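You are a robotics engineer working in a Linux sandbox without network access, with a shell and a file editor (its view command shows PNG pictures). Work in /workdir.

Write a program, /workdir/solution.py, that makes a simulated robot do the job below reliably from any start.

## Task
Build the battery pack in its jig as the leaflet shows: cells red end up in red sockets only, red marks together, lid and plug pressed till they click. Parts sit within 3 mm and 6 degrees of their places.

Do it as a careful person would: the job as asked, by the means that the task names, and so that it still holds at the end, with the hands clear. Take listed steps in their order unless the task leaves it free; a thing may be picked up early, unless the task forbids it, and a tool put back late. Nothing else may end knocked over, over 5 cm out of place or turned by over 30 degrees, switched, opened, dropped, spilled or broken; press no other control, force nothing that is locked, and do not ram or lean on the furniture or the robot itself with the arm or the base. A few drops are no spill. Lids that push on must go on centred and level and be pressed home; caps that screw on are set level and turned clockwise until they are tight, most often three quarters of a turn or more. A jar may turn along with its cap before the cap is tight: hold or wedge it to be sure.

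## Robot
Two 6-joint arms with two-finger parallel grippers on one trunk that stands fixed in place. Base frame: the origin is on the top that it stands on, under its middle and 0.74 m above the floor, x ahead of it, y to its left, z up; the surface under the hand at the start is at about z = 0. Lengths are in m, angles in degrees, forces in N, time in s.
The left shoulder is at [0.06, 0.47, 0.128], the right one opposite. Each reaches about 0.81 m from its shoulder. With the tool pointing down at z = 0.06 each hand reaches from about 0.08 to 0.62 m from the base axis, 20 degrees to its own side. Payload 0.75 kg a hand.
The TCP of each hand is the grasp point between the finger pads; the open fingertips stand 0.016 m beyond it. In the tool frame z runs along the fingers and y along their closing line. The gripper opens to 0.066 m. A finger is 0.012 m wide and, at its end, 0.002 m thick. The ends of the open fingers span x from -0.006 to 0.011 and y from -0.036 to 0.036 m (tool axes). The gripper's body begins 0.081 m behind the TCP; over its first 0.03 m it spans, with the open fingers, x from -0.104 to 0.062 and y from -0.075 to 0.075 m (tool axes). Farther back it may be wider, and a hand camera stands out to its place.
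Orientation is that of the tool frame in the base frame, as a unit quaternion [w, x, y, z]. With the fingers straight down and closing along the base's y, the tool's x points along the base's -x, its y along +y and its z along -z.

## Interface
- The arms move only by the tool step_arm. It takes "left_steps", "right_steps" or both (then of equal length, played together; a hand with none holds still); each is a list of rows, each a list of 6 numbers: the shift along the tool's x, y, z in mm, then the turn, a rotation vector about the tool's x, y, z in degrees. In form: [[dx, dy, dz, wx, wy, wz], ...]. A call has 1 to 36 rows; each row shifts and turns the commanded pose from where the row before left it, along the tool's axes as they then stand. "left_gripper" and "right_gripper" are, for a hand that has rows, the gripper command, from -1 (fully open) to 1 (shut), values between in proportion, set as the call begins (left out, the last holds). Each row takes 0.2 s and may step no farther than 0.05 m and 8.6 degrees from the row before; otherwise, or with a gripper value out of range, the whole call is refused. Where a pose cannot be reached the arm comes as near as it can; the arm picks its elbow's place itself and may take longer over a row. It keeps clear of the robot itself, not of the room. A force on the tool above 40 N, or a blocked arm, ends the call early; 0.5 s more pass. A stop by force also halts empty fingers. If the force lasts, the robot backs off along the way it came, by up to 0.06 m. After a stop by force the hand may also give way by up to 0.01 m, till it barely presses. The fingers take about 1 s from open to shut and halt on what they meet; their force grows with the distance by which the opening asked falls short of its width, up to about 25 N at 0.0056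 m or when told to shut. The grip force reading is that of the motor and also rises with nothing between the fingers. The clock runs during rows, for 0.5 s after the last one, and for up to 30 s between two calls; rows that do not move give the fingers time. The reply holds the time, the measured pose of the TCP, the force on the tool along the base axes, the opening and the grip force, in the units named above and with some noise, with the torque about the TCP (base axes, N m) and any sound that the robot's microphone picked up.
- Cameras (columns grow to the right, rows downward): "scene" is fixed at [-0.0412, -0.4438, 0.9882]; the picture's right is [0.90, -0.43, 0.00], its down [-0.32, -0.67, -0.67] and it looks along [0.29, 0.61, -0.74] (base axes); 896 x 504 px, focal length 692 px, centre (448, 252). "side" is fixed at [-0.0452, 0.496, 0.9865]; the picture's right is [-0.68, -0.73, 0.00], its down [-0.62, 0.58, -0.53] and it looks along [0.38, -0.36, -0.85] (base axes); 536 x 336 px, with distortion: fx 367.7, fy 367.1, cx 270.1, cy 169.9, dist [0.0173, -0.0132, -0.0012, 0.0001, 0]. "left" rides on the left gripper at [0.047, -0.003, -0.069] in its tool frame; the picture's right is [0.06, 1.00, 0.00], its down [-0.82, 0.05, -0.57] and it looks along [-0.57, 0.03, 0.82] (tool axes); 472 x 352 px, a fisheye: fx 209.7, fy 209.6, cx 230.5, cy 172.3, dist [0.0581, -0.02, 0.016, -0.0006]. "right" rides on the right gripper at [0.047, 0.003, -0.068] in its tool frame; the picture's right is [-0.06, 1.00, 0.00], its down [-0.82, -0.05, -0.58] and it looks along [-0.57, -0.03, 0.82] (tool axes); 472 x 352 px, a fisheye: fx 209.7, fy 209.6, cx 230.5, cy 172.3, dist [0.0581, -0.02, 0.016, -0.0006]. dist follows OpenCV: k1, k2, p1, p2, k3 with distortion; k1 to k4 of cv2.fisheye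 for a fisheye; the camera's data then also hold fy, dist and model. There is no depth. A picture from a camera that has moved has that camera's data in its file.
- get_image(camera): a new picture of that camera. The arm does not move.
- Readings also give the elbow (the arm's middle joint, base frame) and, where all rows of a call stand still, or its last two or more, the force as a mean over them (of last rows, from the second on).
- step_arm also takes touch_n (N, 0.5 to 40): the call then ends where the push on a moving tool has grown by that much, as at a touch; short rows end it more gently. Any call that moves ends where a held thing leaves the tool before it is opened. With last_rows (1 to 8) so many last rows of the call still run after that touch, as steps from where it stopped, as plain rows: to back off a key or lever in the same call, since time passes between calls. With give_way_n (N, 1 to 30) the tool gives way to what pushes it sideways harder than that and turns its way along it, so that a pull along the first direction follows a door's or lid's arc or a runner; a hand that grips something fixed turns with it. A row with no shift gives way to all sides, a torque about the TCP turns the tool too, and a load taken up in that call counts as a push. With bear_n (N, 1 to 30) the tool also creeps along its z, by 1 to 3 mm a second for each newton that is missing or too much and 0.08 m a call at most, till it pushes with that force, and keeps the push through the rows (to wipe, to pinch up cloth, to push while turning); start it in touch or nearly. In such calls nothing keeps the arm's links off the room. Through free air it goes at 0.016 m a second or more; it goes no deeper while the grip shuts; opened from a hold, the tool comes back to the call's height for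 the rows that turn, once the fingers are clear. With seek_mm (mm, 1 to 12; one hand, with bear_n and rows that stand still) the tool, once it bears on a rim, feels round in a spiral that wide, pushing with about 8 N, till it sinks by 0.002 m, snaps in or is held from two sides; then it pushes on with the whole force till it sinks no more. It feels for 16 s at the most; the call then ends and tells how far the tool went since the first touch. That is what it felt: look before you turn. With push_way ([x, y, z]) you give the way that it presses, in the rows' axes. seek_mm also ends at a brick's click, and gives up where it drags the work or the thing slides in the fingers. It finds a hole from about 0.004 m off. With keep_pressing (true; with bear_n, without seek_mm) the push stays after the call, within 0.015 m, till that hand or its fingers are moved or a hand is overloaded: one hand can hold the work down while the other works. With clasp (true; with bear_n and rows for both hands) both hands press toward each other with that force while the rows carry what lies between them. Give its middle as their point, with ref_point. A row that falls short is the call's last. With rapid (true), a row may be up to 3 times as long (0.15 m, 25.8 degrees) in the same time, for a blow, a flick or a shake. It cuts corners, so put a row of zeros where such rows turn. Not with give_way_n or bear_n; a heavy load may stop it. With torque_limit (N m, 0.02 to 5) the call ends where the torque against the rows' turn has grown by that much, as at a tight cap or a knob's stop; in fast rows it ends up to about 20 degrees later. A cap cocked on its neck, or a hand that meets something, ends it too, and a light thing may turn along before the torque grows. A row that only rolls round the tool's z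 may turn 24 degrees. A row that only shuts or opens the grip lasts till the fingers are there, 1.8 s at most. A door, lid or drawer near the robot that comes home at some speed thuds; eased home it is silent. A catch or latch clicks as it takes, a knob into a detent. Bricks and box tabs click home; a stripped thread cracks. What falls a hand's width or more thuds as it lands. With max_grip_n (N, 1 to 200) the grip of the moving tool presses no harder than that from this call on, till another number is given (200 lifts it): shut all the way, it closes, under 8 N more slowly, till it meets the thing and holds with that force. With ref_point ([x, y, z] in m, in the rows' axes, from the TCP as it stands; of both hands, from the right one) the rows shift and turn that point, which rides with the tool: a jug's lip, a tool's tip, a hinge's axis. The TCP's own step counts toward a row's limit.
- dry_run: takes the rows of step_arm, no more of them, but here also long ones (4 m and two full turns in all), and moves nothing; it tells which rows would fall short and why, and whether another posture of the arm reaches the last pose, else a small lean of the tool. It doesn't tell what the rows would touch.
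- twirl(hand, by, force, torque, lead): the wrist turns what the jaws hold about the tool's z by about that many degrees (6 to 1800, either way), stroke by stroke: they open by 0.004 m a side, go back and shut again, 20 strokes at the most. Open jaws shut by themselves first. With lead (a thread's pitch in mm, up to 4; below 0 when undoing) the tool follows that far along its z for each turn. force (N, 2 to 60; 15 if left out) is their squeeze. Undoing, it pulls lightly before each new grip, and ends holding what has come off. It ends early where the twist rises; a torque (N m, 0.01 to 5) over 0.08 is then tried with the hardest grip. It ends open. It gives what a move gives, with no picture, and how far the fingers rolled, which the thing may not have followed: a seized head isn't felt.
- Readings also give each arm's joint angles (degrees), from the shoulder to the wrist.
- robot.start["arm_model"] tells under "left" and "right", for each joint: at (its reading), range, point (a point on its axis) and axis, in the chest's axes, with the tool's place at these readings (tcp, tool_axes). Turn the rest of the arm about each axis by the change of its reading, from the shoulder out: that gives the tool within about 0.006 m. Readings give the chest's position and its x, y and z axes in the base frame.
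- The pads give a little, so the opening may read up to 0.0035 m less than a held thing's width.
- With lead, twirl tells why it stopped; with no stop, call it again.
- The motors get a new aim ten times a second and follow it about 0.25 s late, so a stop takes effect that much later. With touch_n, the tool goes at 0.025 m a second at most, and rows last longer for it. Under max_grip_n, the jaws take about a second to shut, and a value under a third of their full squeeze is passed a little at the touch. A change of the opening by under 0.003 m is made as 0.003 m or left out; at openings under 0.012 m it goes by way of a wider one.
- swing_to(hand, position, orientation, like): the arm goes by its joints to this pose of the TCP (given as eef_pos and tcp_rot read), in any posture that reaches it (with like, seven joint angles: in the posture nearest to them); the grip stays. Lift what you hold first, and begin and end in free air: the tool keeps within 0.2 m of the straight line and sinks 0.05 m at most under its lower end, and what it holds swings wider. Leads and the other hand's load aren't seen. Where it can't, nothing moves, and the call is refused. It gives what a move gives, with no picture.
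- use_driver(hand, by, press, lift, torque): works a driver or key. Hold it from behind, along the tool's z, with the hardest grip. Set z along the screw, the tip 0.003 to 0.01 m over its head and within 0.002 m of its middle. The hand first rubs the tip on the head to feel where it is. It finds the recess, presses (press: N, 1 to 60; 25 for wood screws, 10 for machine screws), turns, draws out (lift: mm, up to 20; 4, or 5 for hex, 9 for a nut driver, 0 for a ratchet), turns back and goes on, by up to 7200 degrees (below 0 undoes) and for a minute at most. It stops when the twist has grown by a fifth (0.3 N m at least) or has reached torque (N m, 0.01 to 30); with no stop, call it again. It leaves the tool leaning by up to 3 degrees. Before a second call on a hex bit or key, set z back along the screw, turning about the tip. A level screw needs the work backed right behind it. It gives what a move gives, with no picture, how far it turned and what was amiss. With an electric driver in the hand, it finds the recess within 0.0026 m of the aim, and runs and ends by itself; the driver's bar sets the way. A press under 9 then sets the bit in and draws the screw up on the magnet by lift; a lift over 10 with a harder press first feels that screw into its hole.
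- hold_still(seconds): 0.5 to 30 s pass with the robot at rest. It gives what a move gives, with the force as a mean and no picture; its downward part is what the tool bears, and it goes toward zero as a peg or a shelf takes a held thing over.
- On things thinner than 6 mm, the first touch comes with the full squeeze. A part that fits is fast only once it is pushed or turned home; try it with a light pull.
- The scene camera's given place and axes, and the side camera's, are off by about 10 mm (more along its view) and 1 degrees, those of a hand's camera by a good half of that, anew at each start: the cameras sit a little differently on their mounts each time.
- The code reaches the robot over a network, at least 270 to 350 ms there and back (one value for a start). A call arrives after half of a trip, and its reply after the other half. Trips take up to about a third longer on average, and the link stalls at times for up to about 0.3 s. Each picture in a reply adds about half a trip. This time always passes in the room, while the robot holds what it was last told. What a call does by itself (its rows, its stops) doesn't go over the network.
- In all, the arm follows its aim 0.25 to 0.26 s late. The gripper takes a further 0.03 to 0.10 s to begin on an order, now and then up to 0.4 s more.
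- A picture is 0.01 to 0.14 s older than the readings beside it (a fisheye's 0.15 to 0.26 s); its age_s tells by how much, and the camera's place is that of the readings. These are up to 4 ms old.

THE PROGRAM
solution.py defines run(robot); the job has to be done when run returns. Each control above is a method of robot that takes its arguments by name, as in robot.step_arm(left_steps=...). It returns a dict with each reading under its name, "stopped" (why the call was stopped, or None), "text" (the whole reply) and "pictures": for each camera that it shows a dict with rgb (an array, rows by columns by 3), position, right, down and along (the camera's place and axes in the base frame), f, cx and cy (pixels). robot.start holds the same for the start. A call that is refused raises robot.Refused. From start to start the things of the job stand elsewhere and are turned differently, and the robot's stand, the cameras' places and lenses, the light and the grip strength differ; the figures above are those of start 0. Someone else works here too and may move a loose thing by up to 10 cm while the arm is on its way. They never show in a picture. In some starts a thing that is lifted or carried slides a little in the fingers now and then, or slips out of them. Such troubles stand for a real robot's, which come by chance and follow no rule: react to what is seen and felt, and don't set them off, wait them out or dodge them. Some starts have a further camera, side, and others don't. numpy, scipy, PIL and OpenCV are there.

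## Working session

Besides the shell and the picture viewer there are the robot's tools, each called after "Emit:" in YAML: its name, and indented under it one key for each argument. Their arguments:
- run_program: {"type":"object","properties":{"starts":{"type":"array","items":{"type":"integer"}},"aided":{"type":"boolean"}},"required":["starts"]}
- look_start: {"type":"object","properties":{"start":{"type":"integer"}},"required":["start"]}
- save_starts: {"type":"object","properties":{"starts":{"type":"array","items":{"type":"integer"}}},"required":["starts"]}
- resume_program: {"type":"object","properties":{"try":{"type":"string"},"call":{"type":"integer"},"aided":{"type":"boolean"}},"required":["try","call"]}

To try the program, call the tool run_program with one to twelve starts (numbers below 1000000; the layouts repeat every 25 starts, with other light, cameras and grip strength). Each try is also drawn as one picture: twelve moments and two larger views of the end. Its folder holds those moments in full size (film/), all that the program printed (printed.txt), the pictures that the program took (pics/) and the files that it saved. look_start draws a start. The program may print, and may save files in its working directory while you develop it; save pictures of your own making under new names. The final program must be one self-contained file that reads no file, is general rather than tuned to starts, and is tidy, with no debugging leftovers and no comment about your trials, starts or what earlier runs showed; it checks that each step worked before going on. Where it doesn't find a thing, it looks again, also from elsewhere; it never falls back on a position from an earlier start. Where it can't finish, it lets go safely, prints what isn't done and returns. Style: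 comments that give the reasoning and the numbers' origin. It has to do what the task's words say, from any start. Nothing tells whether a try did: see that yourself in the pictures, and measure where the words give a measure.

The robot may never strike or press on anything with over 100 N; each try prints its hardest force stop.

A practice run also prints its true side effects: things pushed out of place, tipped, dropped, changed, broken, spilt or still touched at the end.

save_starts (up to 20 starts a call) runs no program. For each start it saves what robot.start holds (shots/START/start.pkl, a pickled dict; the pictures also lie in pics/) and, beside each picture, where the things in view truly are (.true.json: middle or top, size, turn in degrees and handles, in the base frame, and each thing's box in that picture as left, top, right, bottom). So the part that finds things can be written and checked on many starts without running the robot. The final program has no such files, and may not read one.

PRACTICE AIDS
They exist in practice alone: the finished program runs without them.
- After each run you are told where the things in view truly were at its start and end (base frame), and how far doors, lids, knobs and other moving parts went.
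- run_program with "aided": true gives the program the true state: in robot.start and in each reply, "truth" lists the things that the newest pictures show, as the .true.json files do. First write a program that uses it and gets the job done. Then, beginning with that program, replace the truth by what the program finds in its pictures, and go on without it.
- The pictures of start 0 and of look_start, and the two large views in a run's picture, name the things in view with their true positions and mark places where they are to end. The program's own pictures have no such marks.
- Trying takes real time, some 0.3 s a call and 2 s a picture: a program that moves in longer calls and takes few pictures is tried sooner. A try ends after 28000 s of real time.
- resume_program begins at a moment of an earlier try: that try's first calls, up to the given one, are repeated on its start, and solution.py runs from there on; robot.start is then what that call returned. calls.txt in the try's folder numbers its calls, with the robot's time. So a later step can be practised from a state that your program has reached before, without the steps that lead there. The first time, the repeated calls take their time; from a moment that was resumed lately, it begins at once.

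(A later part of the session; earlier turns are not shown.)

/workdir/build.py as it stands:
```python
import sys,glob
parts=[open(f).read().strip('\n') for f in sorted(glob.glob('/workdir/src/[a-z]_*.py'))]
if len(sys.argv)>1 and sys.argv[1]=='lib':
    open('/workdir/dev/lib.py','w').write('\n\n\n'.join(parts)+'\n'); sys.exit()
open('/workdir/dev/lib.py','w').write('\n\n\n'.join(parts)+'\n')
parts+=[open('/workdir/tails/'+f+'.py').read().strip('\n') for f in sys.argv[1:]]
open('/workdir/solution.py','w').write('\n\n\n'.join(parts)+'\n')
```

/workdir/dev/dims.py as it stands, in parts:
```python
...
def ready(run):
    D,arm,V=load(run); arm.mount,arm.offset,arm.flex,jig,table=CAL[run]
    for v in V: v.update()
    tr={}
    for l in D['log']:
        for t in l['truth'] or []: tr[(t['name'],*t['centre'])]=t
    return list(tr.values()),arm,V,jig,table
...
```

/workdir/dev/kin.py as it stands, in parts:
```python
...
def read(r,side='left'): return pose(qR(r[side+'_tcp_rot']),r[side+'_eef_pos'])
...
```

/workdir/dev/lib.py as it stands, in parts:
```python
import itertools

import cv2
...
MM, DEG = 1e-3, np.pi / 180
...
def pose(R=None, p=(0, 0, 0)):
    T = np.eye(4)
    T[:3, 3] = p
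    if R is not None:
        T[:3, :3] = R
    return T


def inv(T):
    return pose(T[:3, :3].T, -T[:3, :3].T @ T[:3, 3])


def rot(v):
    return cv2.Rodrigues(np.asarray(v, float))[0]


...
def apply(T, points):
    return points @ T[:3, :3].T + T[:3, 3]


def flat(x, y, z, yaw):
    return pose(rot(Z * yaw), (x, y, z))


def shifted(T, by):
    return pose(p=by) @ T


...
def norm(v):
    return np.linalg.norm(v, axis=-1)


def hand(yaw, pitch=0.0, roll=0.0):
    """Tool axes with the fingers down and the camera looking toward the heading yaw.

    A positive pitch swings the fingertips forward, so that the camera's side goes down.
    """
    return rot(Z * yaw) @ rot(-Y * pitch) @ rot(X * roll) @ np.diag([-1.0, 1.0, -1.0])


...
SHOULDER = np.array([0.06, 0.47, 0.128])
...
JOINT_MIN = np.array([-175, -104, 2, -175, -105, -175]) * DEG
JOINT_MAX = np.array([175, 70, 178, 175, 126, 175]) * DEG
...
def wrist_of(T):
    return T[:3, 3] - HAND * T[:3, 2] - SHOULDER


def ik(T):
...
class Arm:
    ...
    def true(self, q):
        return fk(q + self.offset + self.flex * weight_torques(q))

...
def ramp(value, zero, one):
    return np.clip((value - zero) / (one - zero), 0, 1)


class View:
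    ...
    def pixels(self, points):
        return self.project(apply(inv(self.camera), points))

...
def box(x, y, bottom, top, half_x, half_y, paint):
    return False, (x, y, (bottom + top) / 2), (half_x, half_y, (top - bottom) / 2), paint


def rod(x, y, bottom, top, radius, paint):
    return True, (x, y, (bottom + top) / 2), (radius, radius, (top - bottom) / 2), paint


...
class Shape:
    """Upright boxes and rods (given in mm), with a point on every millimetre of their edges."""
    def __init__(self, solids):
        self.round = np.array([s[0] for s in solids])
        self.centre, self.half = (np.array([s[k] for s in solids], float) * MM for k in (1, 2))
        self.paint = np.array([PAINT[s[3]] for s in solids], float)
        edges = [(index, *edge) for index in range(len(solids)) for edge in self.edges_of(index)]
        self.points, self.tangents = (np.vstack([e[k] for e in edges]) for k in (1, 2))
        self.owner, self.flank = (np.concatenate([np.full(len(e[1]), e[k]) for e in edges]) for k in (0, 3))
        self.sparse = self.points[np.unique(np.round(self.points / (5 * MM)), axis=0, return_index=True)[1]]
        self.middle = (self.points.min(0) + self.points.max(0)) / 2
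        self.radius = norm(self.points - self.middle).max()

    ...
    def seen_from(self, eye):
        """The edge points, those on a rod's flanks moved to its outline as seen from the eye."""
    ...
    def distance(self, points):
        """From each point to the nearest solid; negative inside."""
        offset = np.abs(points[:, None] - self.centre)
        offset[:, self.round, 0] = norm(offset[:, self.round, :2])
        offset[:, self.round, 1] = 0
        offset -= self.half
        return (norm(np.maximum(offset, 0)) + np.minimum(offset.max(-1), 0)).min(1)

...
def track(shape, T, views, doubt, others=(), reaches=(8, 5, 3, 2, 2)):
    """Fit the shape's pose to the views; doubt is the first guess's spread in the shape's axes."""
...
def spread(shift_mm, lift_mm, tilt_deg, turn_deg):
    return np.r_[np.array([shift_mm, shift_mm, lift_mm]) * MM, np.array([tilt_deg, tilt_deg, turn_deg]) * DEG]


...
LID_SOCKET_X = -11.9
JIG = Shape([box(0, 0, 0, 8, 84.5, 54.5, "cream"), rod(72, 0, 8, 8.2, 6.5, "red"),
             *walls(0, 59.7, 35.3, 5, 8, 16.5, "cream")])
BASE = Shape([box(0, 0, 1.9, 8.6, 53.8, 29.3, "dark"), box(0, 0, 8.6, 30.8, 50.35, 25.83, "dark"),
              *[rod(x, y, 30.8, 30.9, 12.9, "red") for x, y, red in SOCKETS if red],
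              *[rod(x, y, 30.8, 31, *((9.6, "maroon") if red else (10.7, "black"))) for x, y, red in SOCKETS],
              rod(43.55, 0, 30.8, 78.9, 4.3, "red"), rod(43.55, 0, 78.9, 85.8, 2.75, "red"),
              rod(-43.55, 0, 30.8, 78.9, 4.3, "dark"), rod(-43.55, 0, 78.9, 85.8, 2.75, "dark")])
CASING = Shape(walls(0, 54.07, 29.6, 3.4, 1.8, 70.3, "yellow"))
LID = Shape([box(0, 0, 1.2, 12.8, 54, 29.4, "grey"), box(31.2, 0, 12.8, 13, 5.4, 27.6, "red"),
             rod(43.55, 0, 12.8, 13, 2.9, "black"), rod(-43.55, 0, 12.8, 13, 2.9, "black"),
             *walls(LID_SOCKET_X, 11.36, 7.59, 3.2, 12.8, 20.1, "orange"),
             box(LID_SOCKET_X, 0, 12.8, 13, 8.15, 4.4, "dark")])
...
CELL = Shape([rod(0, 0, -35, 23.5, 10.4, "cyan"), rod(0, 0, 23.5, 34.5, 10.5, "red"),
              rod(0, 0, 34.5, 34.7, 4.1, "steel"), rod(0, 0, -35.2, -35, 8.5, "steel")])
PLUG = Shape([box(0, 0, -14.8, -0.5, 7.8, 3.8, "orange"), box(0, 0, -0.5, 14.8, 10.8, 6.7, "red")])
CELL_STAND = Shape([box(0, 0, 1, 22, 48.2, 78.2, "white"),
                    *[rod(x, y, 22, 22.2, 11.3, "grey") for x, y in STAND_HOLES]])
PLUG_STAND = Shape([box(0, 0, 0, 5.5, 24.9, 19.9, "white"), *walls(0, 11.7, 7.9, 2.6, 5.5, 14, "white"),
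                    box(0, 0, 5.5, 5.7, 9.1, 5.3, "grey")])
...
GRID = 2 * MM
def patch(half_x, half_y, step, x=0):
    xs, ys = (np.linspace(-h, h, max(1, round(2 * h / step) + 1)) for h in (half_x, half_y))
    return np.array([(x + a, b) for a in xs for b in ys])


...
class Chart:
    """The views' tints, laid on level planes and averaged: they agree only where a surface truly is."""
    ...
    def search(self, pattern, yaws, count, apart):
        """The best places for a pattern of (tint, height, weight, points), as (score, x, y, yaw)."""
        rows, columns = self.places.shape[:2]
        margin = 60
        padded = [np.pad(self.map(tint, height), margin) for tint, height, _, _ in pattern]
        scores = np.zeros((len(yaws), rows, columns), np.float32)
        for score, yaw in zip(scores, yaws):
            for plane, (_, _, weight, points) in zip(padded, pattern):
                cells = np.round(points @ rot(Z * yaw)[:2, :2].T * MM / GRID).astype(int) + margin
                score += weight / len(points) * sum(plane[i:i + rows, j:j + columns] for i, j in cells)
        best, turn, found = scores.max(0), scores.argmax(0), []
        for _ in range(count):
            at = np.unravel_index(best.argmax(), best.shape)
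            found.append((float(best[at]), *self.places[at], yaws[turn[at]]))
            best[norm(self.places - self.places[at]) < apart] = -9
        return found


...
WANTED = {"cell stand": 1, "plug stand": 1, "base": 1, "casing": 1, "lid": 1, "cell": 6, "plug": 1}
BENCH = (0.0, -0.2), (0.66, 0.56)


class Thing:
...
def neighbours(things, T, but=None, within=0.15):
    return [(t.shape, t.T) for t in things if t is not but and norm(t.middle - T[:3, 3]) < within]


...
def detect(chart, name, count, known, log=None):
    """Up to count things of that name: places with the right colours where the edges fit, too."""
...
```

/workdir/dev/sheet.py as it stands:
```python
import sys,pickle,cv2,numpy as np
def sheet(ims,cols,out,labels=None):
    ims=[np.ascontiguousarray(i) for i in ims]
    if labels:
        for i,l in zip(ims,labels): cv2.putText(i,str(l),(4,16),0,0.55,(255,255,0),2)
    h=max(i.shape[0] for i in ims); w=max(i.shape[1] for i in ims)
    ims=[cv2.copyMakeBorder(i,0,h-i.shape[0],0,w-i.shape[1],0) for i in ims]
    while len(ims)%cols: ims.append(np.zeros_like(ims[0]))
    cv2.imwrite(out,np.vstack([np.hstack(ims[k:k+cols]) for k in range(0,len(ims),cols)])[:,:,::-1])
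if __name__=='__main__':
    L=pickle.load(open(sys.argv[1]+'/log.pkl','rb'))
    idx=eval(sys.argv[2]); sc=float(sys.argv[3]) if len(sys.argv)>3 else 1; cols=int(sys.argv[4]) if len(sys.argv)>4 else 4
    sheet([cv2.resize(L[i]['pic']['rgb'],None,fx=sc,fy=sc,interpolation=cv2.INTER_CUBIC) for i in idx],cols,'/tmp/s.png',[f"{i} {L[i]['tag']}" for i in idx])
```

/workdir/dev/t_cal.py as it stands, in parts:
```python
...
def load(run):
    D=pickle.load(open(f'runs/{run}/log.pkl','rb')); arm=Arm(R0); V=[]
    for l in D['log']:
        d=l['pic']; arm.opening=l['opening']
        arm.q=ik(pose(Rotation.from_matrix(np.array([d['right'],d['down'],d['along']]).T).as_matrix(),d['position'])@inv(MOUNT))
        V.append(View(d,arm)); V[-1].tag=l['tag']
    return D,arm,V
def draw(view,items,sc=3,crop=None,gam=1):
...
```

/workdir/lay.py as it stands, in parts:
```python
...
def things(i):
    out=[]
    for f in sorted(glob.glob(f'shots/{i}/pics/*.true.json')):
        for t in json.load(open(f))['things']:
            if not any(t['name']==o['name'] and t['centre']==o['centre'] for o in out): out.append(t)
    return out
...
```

```bash
cd /workdir && cat dev/t_cal.py dev/t_det.py tails/collect.py
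```

```text
from lib import *; import pickle,sys,time
from sheet import sheet
np.set_printoptions(precision=2,suppress=True,linewidth=190)
U=np.r_[[1e3]*3,[57.3]*3]
class R0:
    start=dict(left_tcp_rot=[0,0,1,0],left_eef_pos=[.3,.4,.2],left_opening=.066)
def load(run):
    D=pickle.load(open(f'runs/{run}/log.pkl','rb')); arm=Arm(R0); V=[]
    for l in D['log']:
        d=l['pic']; arm.opening=l['opening']
        arm.q=ik(pose(Rotation.from_matrix(np.array([d['right'],d['down'],d['along']]).T).as_matrix(),d['position'])@inv(MOUNT))
        V.append(View(d,arm)); V[-1].tag=l['tag']
    return D,arm,V
def draw(view,items,sc=3,crop=None,gam=1):
    im=cv2.resize((255*(view.rgb/255)**gam).astype(np.uint8),None,fx=sc,fy=sc,interpolation=cv2.INTER_CUBIC); allp=[]
    for it in items:
        sh,T=it[:2]; P,px,n,c=visible_edges(view,sh,T,it[2] if len(it)>2 else ())
        if not len(P): continue
        off,w=find_edges(view.contrast,px,n,c,2); allp.append(px)
        for p,o,ww in zip(px,off,w): cv2.circle(im,tuple(np.round(((p+.5)*sc-.5)*8).astype(int)),8,(0,255,0) if ww>0 and abs(o)<1 else (255,0,255),-1,cv2.LINE_AA,3)
    if crop:
        c=((np.vstack(allp).min(0)+np.vstack(allp).max(0))/2*sc).astype(int) if allp else (600,200); im=cv2.copyMakeBorder(im,crop,crop,crop,crop,0)[c[1]+crop//2+crop//8:c[1]+crop*3//2-crop//8,c[0]+crop//2:c[0]+crop*3//2]
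    return im
def sight(view,jig,doubt,reaches):
    f=track(JIG,jig,[view],doubt,reaches=reaches); f.T=inv(view.camera)@f.T; return f
def hunt(view,table,low,high):
    s,x,y,yaw=Chart([view],table,low,high).search(THE_JIG.pattern,turns(10),1,.05)[0]
    return s,flat(x,y,0,yaw)
def boot(run,verbose=True):
    D,arm,V=load(run); t0=time.time(); S=V[:9]; table=table_colour(S)
    fg=fit_fingers(S); arm.mount=inv(fg.T)
    for v in V: v.update()
    H=[hunt(v,table,(.12,.05),(.55,.4)) for v in V[:15]]
    F=[sight(v,T,spread(15,15,4,6),(12,8,5,3,2,2)) for v,(s,T) in zip(V,H)]
    if verbose: print(run,'fing',round(fg.quality,2),log6(inv(MOUNT)@inv(fg.T))*U,'\n  s',np.array([h[0] for h in H]),'\n  q',np.array([f.quality for f in F]))
    ok=[i for i in range(15) if H[i][0]>.55 and F[i].quality>.55 and F[i].count>150]
    T=H[max(ok,key=lambda i:H[i][0])][1]
    jig,res,x=calibrate(arm,[(V[i].q,F[i]) for i in ok],fg,T)
    for v in V: v.update()
    F=[sight(v,jig,spread(3,3,1,1),(5,3,2,2)) for v in V]; ok=[i for i,f in enumerate(F) if f.quality>.55 and f.count>150]
    jig,res,x=calibrate(arm,[(V[i].q,F[i]) for i in ok],fg,jig)
    for v in V: v.update()
    if verbose: print('  n',len(ok),'res',res.round(0).astype(int),'\n  mount',x[3:9]*U,'off',x[9:14]/DEG,'flex',x[14:18]/DEG,'scale',round(x[18]*100,2),'jig',jig[:2,3]*1e3,round(heading(jig)/DEG,1),'t',round(time.time()-t0,1))
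    return D,arm,V,jig,table
RUNS=['009_start%d'%s for s in (2,5,6,7,9,11,12,15,19,39)]+['008_start21']
if __name__=='__main__':
    out={}
    for run in RUNS:
        D,arm,V,jig,table=boot(run); out[run]=(arm.mount,arm.offset,arm.flex,jig,table)
    pickle.dump(out,open('/tmp/cal.pkl','wb'))
from dims import *
NM={'pack base':'base','pack casing':'casing','contact lid':'lid','safety plug':'plug','pack cell':'cell','cell stand':'cell stand','plug stand':'plug stand'}
stat={}
for run in (sys.argv[1:] or RUNS):
    tr,arm,V,jig,table=ready(run); A=align(run,tr,jig); t0=time.time()
    ch=Chart(V[:15],table,*BENCH); things=[Thing('jig',JIG,jig)]; log=[]
    for n,c in WANTED.items(): things+=detect(ch,n,c,things,log)
    msg=[]; good=set()
    for t in tr:
        if t['name'] not in NM: continue
        n=NM[t['name']]; c=apply(A,np.array(t['centre'])); m=[x for x in things if x.name==n and norm(x.middle-c)<.012]
        if n=='cell': m=[x for x in m if abs(x.T[2,2]-np.cos(t['tilt']*DEG))<.2]
        if n in('base','lid'): m=[x for x in m if abs(wrap(heading(x.T)-t['yaw']*DEG))<.1]
        if n=='plug': m=[x for x in m if x.T[:3,2]@truthpose(t)[:3,2]>.9]
        if not m: msg.append(('MISS',n,t['centre'],[(k,round(s,2),round(q,2),cn) for nn,k,s,q,cn,x in log if nn==n and norm(x.middle-c)<.02]))
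        else: good.add(id(m[0].T)); stat.setdefault(n+' err',[]).append(norm(m[0].middle-c)*1e3)
    for nn,k,s,q,cn,x in log:
        true=any(NM.get(t['name'])==nn and norm(x.middle-apply(A,np.array(t['centre'])))<.015 for t in tr)
        if id(x.T) in good: stat.setdefault(f'{nn}{k} true',[]).append((s,q))
        elif not true and q>.3: stat.setdefault(f'{nn}{k} false',[]).append((s,q))
    print(run,round(time.time()-t0,1),msg,[('FALSE',x.name,x.middle*1e3) for x in things[1:] if id(x.T) not in good])
for k in sorted(stat):
    v=np.array(stat[k]); print(k,len(v),'min',v.min(0).round(2),'med',np.median(v,0).round(2),'max',v.max(0).round(2))
import pickle,time
def rayof(u,v):
    x=np.array([u-230.5,v-172.3])/209.7; r=norm(x); t=r/(1+.055*r*r)
    return np.r_[x/r*np.sin(t),np.cos(t)]
def looking(P,R,dist,v=85):
    return pose(R,np.array(P)-R@(MOUNT[:3,3]+MOUNT[:3,:3]@rayof(230.5,v)*dist))
def okay(T):
    q=ik(T); return norm(wrist_of(T))<.59 and (q>JOINT_MIN+.1).all() and (q<JOINT_MAX-.1).all() and q[4]>.3
def run(robot):
    LOG=[];MOV=[]; arm=Arm(robot); park_right_arm(robot)
    def go(T,tag,line=False):
        if not okay(T): print('skip',tag); return
        ok=arm.line(T,.03) if line else arm.swing(T)
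        if not ok: print('STOP',tag,arm.reply['stopped'])
        MOV.append((tag,arm.joints(T),arm.aim.copy(),arm.q.copy(),arm.way.copy(),arm.reply['time'],arm.reply['left_ft_force']))
        if tag:
            r=robot.get_image(camera='left'); LOG.append(dict(tag=tag,pic=r['pictures']['left'],truth=r.get('truth'),opening=arm.opening))
    for w,r,p in ((-5,.2,-12),(-5,.33,-5),(-15,.44,0),(-38,.5,10),(-40,.37,0),(-45,.22,-12),(-72,.24,-10),(-72,.38,0),(-62,.5,10)):
        go(pose(hand(w*DEG,p*DEG),SHOULDER*[1,1,0]+r*np.array([np.cos(w*DEG),np.sin(w*DEG),0])+.2*Z),'survey')
    d=LOG[4]['pic']; Tc=pose(np.array([d['right'],d['down'],d['along']]).T,d['position'])
    g=np.stack(np.meshgrid(np.arange(300)*.001+.15,np.arange(300)*.001+.08),-1); P=apply(inv(Tc),np.dstack([g,np.full(g.shape[:2],.006)]))
    r=norm(P[...,:2]); t=np.arctan2(r,P[...,2]); uv=(P[...,:2]/r[...,None]*(t*(1+.055*t*t))[...,None]*209.7+[230.5,172.3]).astype(np.float32)
    im=cv2.remap(d['rgb'],uv,None,1).astype(float); m=((im[...,0]>im[...,2]+5)&(im[...,2]>120)).astype(np.float32)
    s=cv2.boxFilter(m,-1,(108,168),borderType=0); y,x=np.unravel_index(s.argmax(),s.shape); J=np.r_[g[y,x],0]; print('jig',J)
    for yaw,p,ro in ((-90,0,0),(-135,10,0),(-45,-10,20),(0,20,0),(45,0,-15),(90,0,0)):
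        go(looking(J,hand(yaw*DEG,p*DEG,ro*DEG),.235),'jig')
    tr={}
    for l in LOG:
        for t in l['truth'] or []:
            if t['name'] in ('pack base','pack casing','contact lid','safety plug','cell stand','plug stand'): tr[t['name']]=t
    def high(T): return pose(T[:3,:3],(T[0,3],T[1,3],max(T[2,3],.15)))
    for n,t in tr.items():
        c=np.array(t['centre']); az=np.arctan2(c[1]-.47,c[0]-.06); done=0
        d={'pack base':.19,'pack casing':.2,'cell stand':.2}.get(n,.185)
        for yaw,p,ro in ((-60,0,0),(30,10,0),(0,25,0),(0,-10,15),(-30,25,0),(10,35,0)):
            T=looking(c,hand(az+yaw*DEG,p*DEG,ro*DEG),d); T[2,3]=max(T[2,3],.14 if n in('pack base','pack casing','cell stand') else .125)
            if okay(T) and done<3 and norm(T[:2,3]-[.03,0])>.17: go(T,n); done+=1
    pickle.dump(dict(log=LOG,mov=MOV,start=robot.start['truth']),open('log.pkl','wb'))
    print(len(LOG),arm.reply['time'])
```

View /workdir/start0/pics/000_scene.png

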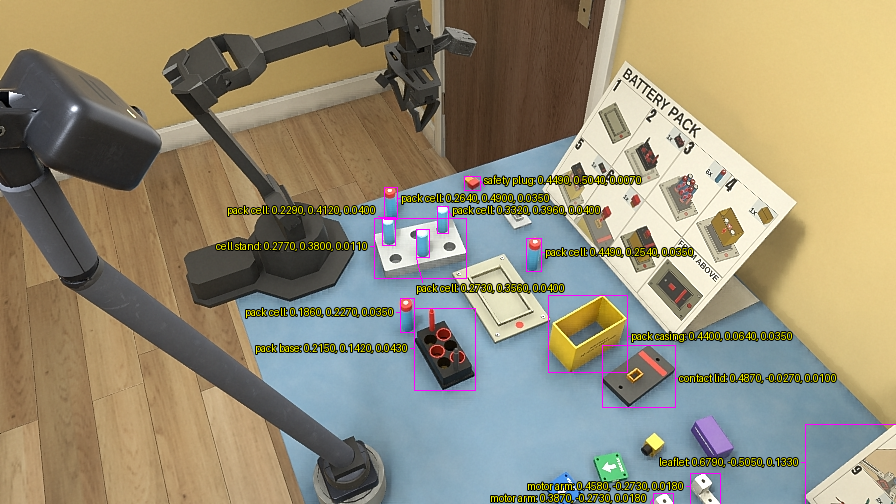

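```bash
cd /workdir && cat dev/dims.py | head -30; cat lay.py; ls; python - <<'E'
import json
t=json.load(open('shots/3/pics/000_scene.true.json')) if False else None
import glob
f=sorted(glob.glob('shots/3/pics/*true.json')); print(f)
for x in json.load(open(f[2])): print(x)
E
```

```text
from t_cal import *
from scipy.spatial import cKDTree
CAL=pickle.load(open('/tmp/cal.pkl','rb'))
def ready(run):
    D,arm,V=load(run); arm.mount,arm.offset,arm.flex,jig,table=CAL[run]
    for v in V: v.update()
    tr={}
    for l in D['log']:
        for t in l['truth'] or []: tr[(t['name'],*t['centre'])]=t
    return list(tr.values()),arm,V,jig,table
def truthpose(t):
    c=t['centre']; T=flat(c[0],c[1],0,t['yaw']*DEG)
    if t['name']=='safety plug': return flat(*c,t['yaw']*DEG)@pose(rot(X*np.pi/2))
    if t['name']=='pack cell': return flat(c[0],c[1],c[2]-.035,0)
    return T
def align(run,tr,jig):
    # the waist offset turns my world about the shoulder
    a=wrap(heading(jig)+np.pi/2); return pose(p=SHOULDER)@flat(0,0,0,a)@pose(p=-SHOULDER)
def gather(name,runs=RUNS):
    out=[]
    for run in runs:
        tr,arm,V,jig,table=ready(run); A=align(run,tr,jig)
        for t in tr:
            if t['name']==name: out.append([run,A@truthpose(t),[v for v in V if v.tag==name],V,t])
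    return out
def fitdims(maker,d,free,G,doubt,rounds=5):
    d={k:v+.0013*(i+1)**1.5 for i,(k,v) in enumerate(d.items())}
    for rnd in range(rounds):
        sh=Shape(maker(d)); alts=[Shape(maker({**d,k:d[k]+1e-6})) for k in free]
        A=np.eye(len(free))*.05; b=np.zeros(len(free)); qs=[]; rs=[]; wide=rnd<rounds-3
import json,glob,pickle
import numpy as np
def things(i):
    out=[]
    for f in sorted(glob.glob(f'shots/{i}/pics/*.true.json')):
        for t in json.load(open(f))['things']:
            if not any(t['name']==o['name'] and t['centre']==o['centre'] for o in out): out.append(t)
    return out
if __name__=='__main__':
  for i in range(27):
    T=things(i)
    d=pickle.load(open(f'shots/{i}/start.pkl','rb'))
    print(i, np.round(d['pictures']['scene']['position'],2), d['pictures']['scene']['f'], d['chest position'], d['arm_model']['left']['point'][0])
    for n in ['pack base','pack casing','contact lid','safety plug','cell stand']:
        print('   ',n[-6:],[(t['centre'],t['yaw'],t['tilt']) for t in T if t['name']==n],end='')
    print()
    print('    cells',[(t['centre'],t['tilt']) for t in T if t['name']=='pack cell'])
    print('    ',set(t['name'] for t in T)-{'pack base','pack casing','contact lid','safety plug','cell stand','pack cell'})
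build.py
dev
lay.py
pics
runs
shots
solution.py
src
start0
tails
['shots/3/pics/000_left.true.json', 'shots/3/pics/000_right.true.json', 'shots/3/pics/000_scene.true.json', 'shots/3/pics/000_side.true.json']
time_s
things
```

```bash
cd /workdir && python - <<'E'
import re
p='src/a_geom.py'; s=open(p).read()
s=s.replace("import itertools\n","import functools\nimport itertools\n")
open(p,'w').write(s)
p='src/c_view.py'; s=open(p).read()
s=s.replace("""        self.sparse = self.points[np.unique(np.round(self.points / (5 * MM)), axis=0, return_index=True)[1]]
""","""        skin = np.vstack([self.seen_from(way) for way in (X, Y)])
        self.sparse = skin[np.unique(np.round(skin / (4 * MM)), axis=0, return_index=True)[1]]
""")
open(p,'w').write(s)
p='src/e_find.py'; s=open(p).read()
s=s.replace("        margin = 60\n","        margin = int(max(norm(points).max() for *_, points in pattern) * MM / GRID) + 1\n")
s=s.replace("BENCH = (0.0, -0.2), (0.66, 0.56)\n","""BENCH = (0.0, -0.2), (0.7, 0.56)
# The leaflet's board is 420 mm wide and leans back by 36 degrees from its foot.
LEAFLET_PATTERN = [("pale", 8, 0.5, patch(0, 205, 10, 6)), ("mat", 8, -0.5, patch(0, 205, 10, 6)),
                   ("mat", 0, 0.5, patch(0, 205, 10, -6))]
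LEAFLET_LEAN = pose(rot(Y * 36 * DEG))
""")
open(p,'w').write(s)
E
cat >> src/d_parts.py <<'E'
# Things that are only to be kept clear of.
LEAFLET = Shape([box(10, 0, 0, 330, 10, 215, "white")])
ARM_FOOT = Shape([rod(0, 0, 0, 12, 102, "black"), rod(0, 0, 12, 85, 70, "black"), rod(0, 0, 85, 165, 55, "black")])
CAMERA_POLE = Shape([rod(0, 0, 0, 60, 55, "black"), rod(0, 0, 60, 500, 35, "black")])
E
cat > src/f_plan.py <<'E'
# ---------------------------------------------------------------- choosing a grasp

# A finger as a stack of boxes in mm, from its outline in the hand camera: z from and to, x from
# and to, y from and to (outward from the pad).
FINGER = [(9, 16, -3, 10, 0, 4.5), (2, 9, -6.5, 12, 0.5, 7.5), (-6, 2, -9, 13.5, 1.5, 11),
          (-15, -6, -12, 15, 2, 15), (-35, -15, -20, 22, 3, 28), (-81, -35, -30, 32, 5, 42)]
# The gripper's body as the robot's description gives it, the camera and the wrist.
HAND_BODY = [box(-21, 0, -140, -81, 83, 75, "black"), box(47, 0, -90, -62, 15, 22, "black"),
             box(0, 0, -230, -140, 35, 35, "black")]
# The pads lean a little and meet a thing near their ends.
PINCH = np.array([3.5, 0, 12]) * MM


@functools.cache
def hand_shape(opening):
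    return Shape(HAND_BODY + [box((x0 + x1) / 2, side * (opening + y0 + y1) / 2, z0, z1,
                                  (x1 - x0) / 2, (y1 - y0) / 2, "black")
                              for side in (1, -1) for z0, z1, x0, x1, y0, y1 in FINGER])


def gap(a, A, b, B, enough=0.015):
    """The least distance between two shapes, measured from the edges of each to the other."""
    least = enough
    if norm(apply(A, a.middle) - apply(B, b.middle)) < a.radius + b.radius + enough:
        for shape, points in ((a, apply(inv(A) @ B, b.sparse)), (b, apply(inv(B) @ A, a.sparse))):
            points = points[(np.abs(points - shape.middle) < shape.reach + enough).all(1)]
            if len(points):
                least = min(least, shape.distance(points).min())
    return least


def lowest(shape, T):
    return (shape.sparse @ T[2, :3]).min() + T[2, 3]


def reachable(T):
    """Not stretched straight (0.606 m), off the joints' stops, and with the wrist clearly bent."""
    q = ik(T)
    return norm(wrist_of(T)) < 0.594 and q[4] > 17 * DEG and \
        bool(np.all((q > JOINT_MIN + 7 * DEG) & (q < JOINT_MAX - 7 * DEG)))


class Grasp:
    """The tool's pose in a thing's frame, the thing's width there and the opening to come with (mm).

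    A grasp that is not firm only serves to move the thing to a better spot.
    """

    def __init__(self, point, yaw, pitch, width, opening, cost, firm=True, upright=np.eye(4)):
        R = hand(yaw * DEG, pitch * DEG)
        self.T = upright @ pose(R, np.array(point) * MM - R @ PINCH)
        self.width, self.opening, self.cost, self.firm = width, opening, cost, firm


UPSIDE_DOWN = pose(rot(X * np.pi))
PITCHES = (0, -10, 10, -20, 20, -30, 30, 40, 50)


def grasps_of(name, red_up=True):
    """Across the width and near the middle, so that the thing hangs level; others only for need."""
    if name == "cell":
        end = np.eye(4) if red_up else UPSIDE_DOWN
        return [Grasp((0, 0, 28.5), yaw, pitch, 21, opening, abs(pitch) / 10 + cost, upright=end)
                for yaw in range(0, 360, 15) for pitch in (0, -15, 15, -30, 30, -45, 45, -55, 55)
                for opening, cost in ((40, 0), (30, 1))]
    if name == "plug":
        return [Grasp((0, 0, 7.5), yaw, pitch, 21.6, opening, abs(abs(pitch) - 45) / 20 + cost)
                for yaw in (90, -90) for pitch in (*range(-90, -25, 5), *range(30, 91, 5))
                for opening, cost in ((40, 0), (30, 1))]
    height, width = {"base": (20, 51.7), "casing": (54, 59.2), "lid": (6, 58.8)}[name]
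    found = [Grasp((x, 0, height), yaw, pitch, width, 66, abs(pitch) / 10 + abs(x) / 10,
                   firm=abs(pitch) <= 20 and abs(x) <= 10)
             for x in (0, -10, 10, -25, 25) for yaw in (0, 180) for pitch in PITCHES]
    handles = {"base": [((x, 0, 55), yaw, 8.6) for x in (-43.55, 43.55) for yaw in range(0, 360, 30)],
               "casing": [((x, 0, 60), yaw, 3.2) for x in (-52.5, 52.5) for yaw in (90, -90)] +
                         [((0, y, 60), yaw, 3.2) for y in (-28, 28) for yaw in (0, 180)],
               "lid": [((LID_SOCKET_X, 0, 18.5), yaw, 22.7 if yaw % 180 else 15.2) for yaw in (0, 90, 180, 270)]}
    return found + [Grasp(point, yaw, pitch, width, round(width) + 16, 5 + abs(pitch) / 10, firm=False)
                    for point, yaw, width in handles[name] for pitch in PITCHES]


def strain(T, rise, opening, obstacles, grasped=()):
    """What speaks against coming straight down to this pose from rise above it; inf if it can't be."""
    shape = hand_shape(opening)
    if lowest(shape, T) < 0.5 * MM or not (reachable(T) and reachable(shifted(T, Z * rise))):
        return np.inf
    room = 0.015
    for up in np.array([0, 12, 25, 45, 70]) * MM:
        for other, U in obstacles:
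            room = min(room, gap(shape, shifted(T, Z * up), other, U))
        if room < 1.5 * MM:
            return np.inf
    if any(gap(shape, T, other, U) < 1.5 * MM for other, U in grasped):
        return np.inf
    q = ik(T)
    return (0.015 / room - 1) + abs(q[5]) / 2 + abs(q[3]) + 3 * ramp(norm(wrist_of(T)), 0.56, 0.594)


def cheapest(options, floor, cost):
    """The option of least cost, trying as few as may be: floor never exceeds cost."""
    best, least = None, np.inf
    for option in sorted(options, key=floor):
        if floor(option) >= least:
            break
        value = cost(option)
        if value < least:
            best, least = option, value
    return best, least
E
python - <<'E'
p='/workdir/src/c_view.py'; s=open(p).read()
s=s.replace("""        self.middle = (self.points.min(0) + self.points.max(0)) / 2
""","""        self.middle, self.reach = (skin.max(0) + skin.min(0)) / 2, np.ptp(skin, axis=0) / 2
""").replace("self.radius = norm(self.points - self.middle).max()","self.radius = norm(skin - self.middle).max()")
open(p,'w').write(s)
E
python build.py lib
cat > dev/t_plan.py <<'E'
import sys,time; sys.path.insert(0,'/workdir')
from lib import *
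import os; os.chdir('/workdir')
import lay
NM={'pack base':('base',BASE),'pack casing':('casing',CASING),'contact lid':('lid',LID),'safety plug':('plug',PLUG),'pack cell':('cell',CELL),'cell stand':('cell stand',CELL_STAND),'plug stand':('plug stand',PLUG_STAND)}
def world(i):
    out=[Thing('foot',ARM_FOOT,flat(.06,.47,0,0)),Thing('pole',CAMERA_POLE,flat(.035,0,0,0))]
    for t in lay.things(i):
        c=t['centre']; T=flat(c[0],c[1],0,t.get('yaw',0)*DEG)
        if t['name']=='leaflet' and c[1]>0: out.append(Thing('leaflet',LEAFLET,flat(c[0],c[1],0,(t['yaw']+90)*DEG)@pose(p=-X*.096)@LEAFLET_LEAN))
        if t['name'] not in NM: continue
        if t['name']=='safety plug': T=flat(*c,t['yaw']*DEG)@pose(rot(X*np.pi/2))
        if t['name']=='pack cell': T=flat(*c,0)@(UPSIDE_DOWN if t['tilt']>90 else np.eye(4))
        if any(norm(o.T[:3,3]-T[:3,3])<.004 for o in out): continue
        out.append(Thing(*NM[t['name']],T))
    return out
if __name__=='__main__':
  for i in range(25):
    W=world(i); t0=time.time(); msg=[]
    for n in ('base','cell','casing','lid','plug'):
        for th in [t for t in W if t.name==n]:
            obs=[(o.shape,o.T) for o in W if o is not th]
            G=grasps_of(n,th.T[2,2]>0)
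            f=lambda g:g.cost+strain(th.T@g.T,.1,g.opening,obs,[(th.shape,th.T)])
            g,c=cheapest([g for g in G if g.firm],lambda g:g.cost,f); tag=''
            if g is None: g,c=cheapest(G,lambda g:g.cost,f); tag='*'
            if c>2.5 or tag: msg.append(f"{n}{tag} r{norm(th.T[:2,3]-SHOULDER[:2]):.2f} c{c:.1f}"+(f" w{g.width} t{np.arccos(-(th.T@g.T)[2,2])/DEG:.0f}" if g else ''))
            W.remove(th)
    print(i,round(time.time()-t0,1),len(W),'; '.join(msg))
E
cd dev && python t_plan.py
```

```text
0 0.3 3 lid* r0.66 cinf
1 0.4 4 lid* r0.63 cinf; plug* r0.42 cinf
2 0.3 3 casing* r0.65 c8.6 w3.2 t30
3 0.3 3 lid r0.60 c2.7 w58.8 t10
4 0.3 4 casing* r0.65 c6.7 w59.2 t50; lid* r0.60 cinf
5 0.3 3 casing* r0.57 c4.3 w59.2 t30
6 0.3 3 casing* r0.66 c4.9 w59.2 t40
7 0.3 3 
8 0.3 2 casing* r0.63 c7.4 w3.2 t20
9 0.3 4 lid* r0.63 cinf; plug* r0.37 cinf
10 0.3 4 casing* r0.62 c6.8 w59.2 t50
11 0.3 4 
12 0.3 3 lid r0.60 c2.6 w58.8 t10
13 0.3 3 casing r0.61 c3.6 w59.2 t20
14 0.3 4 base* r0.65 c5.3 w51.7 t40
15 0.3 4 base r0.31 c3.5 w51.7 t10; casing* r0.67 c4.6 w59.2 t40
16 0.3 3 casing* r0.58 c7.1 w3.2 t20
17 0.2 3 
18 0.3 3 
19 0.3 3 base* r0.44 c5.3 w8.6 t0
20 0.3 4 
21 0.3 3 
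22 0.3 3 casing* r0.61 c7.1 w3.2 t20
23 0.3 3 
24 0.3 3 casing* r0.59 c6.4 w59.2 t40
```

```bash
cd /workdir && python - <<'E'
p='/workdir/src/f_plan.py'; s=open(p).read()
s=s.replace("FINGER = [(9, 16, -3, 10, 0, 4.5), (2, 9, -6.5, 12, 0.5, 7.5), (-6, 2, -9, 13.5, 1.5, 11),\n          (-15,","FINGER = [(13, 15.6, -1.8, 8.8, 0, 3), (9, 13, -3.5, 10, 0, 4.5), (2, 9, -6.5, 12, 0.5, 7.5),\n          (-6, 2, -9, 13.5, 1.5, 11), (-15,")
s=s.replace("""        self.T = upright @ pose(R, np.array(point) * MM - R @ PINCH)""","""        # A leaning fingertip's corner reaches lower, so the pinch goes up by as much.
        lift = 4 * abs(np.sin(pitch * DEG)) if flat_top else 0
        self.T = upright @ pose(R, (point + Z * lift) * MM - R @ PINCH)""").replace("firm=True, upright=np.eye(4)):","firm=True, upright=np.eye(4), flat_top=False):")
s=s.replace("abs(x) <= 10)","abs(x) <= 10, flat_top=True)").replace("5 + abs(pitch) / 10, firm=False)","5 + abs(pitch) / 10, firm=False, flat_top=True)")
open(p,'w').write(s)
E
python build.py lib; cd dev; python t_plan.py | grep -E "lid|plug"; cd ..; python - <<'E'
import lay
for i in range(25):
    T=lay.things(i)
    p=[t for t in T if t['name']=='safety plug'][0]; s=[t for t in T if t['name']=='plug stand']
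    if p['centre'][2]>.0075 or i in(1,9): print(i,p['centre'],p['yaw'],p['tilt'],[(t['centre'],t['yaw']) for t in s])
E
```

```text
0 0.3 3 lid* r0.66 c9.3 w22.7 t30
1 0.4 4 lid* r0.63 c7.6 w58.8 t50; plug* r0.42 cinf
4 0.3 4 casing* r0.65 c6.7 w59.2 t50; lid* r0.60 c6.6 w58.8 t40
9 0.4 4 lid* r0.63 c6.7 w58.8 t40; plug* r0.37 cinf
1 [0.471, 0.38, 0.01] -149.0 76 [([0.439, 0.367, 0.007], -100.0)]
6 [0.474, 0.391, 0.012] -19.0 90 []
7 [0.415, 0.299, 0.015] -23.0 90 []
9 [0.423, 0.39, 0.013] -40.0 90 [([0.437, 0.367, 0.007], -98.0)]
12 [0.465, 0.382, 0.012] 150.0 90 []
15 [0.523, 0.389, 0.011] 97.0 96 [([0.493, 0.393, 0.007], -61.0)]
24 [0.472, 0.412, 0.011] 119.0 90 []
```

```bash
cd /workdir/dev && ls -d runs 2>/dev/null; cd /workdir && cat > dev/t_plug.py <<'E'
from dims import *
ims=[]
for run in ['009_start%d'%s for s in (6,7,9,12,15)]:
    tr,arm,V,jig,table=ready(run)
    ch=Chart(V[:15],table,*BENCH); things=[Thing('jig',JIG,jig)]
    for n in ('plug stand','plug'): things+=detect(ch,n,1,things)
    vs=[v for v in V if v.tag=='safety plug']
    f=track(PLUG,things[-1].T,vs,spread(3,3,10,10),neighbours(things[:-1],things[-1].T))
    print(run,round(f.quality,2),f.T[:3,3]*1e3,'z of axes',np.arcsin(f.T[2,:3])/DEG,(inv(things[1].T)@f.T)[:3,3]*1e3)
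    ims+=[draw(v,[],sc=4) for v in vs[:2]]
    for k in (-2,-1):
        c=(vs[k+2].pixels(f.T[:3,3][None])[0]*4).astype(int); ims[k]=cv2.copyMakeBorder(ims[k],200,200,200,200,0)[c[1]+70:c[1]+330,c[0]+70:c[0]+330]
cv2.imwrite('/tmp/s.png',np.vstack([np.hstack(ims[0::2]),np.hstack(ims[1::2])])[...,::-1])
E
PYTHONPATH=dev python dev/t_plug.py
```

```text
runsTraceback (most recent call last):
  File "/workdir/dev/t_plug.py", line 1, in <module>
    from dims import *
  File "/workdir/dev/dims.py", line 1, in <module>
    from t_cal import *
  File "/workdir/dev/t_cal.py", line 1, in <module>
    from lib import *; import pickle,sys,time
    ^^^^^^^^^^^^^^^^^
  File "/workdir/dev/lib.py", line 4, in <module>
    import cv2
ModuleNotFoundError: No module named 'cv2'
```

```bash
cd /workdir && echo $PYTHONPATH; python dev/t_plug.py
```

```text
009_start6 0.82 [474.86 389.53  11.24] z of axes [27.88 62.09 -1.16] [-1.69 23.19 10.68]
009_start7 0.84 [407.86 292.13  15.05] z of axes [ 2.07 87.8  -0.75] [-76.18  69.3   12.67]
009_start9 0.7 [426.79 372.81  14.61] z of axes [ 2.52 85.83 -3.32] [21.62 16.28 12.61]
009_start12 0.75 [455.93 377.72  11.45] z of axes [31.32 58.65  1.14] [  4.45 -25.17  10.68]
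009_start15 0.64 [524.47 389.18  13.11] z of axes [-12.53  74.87  -8.34] [-17.   -24.53  11.32]
```

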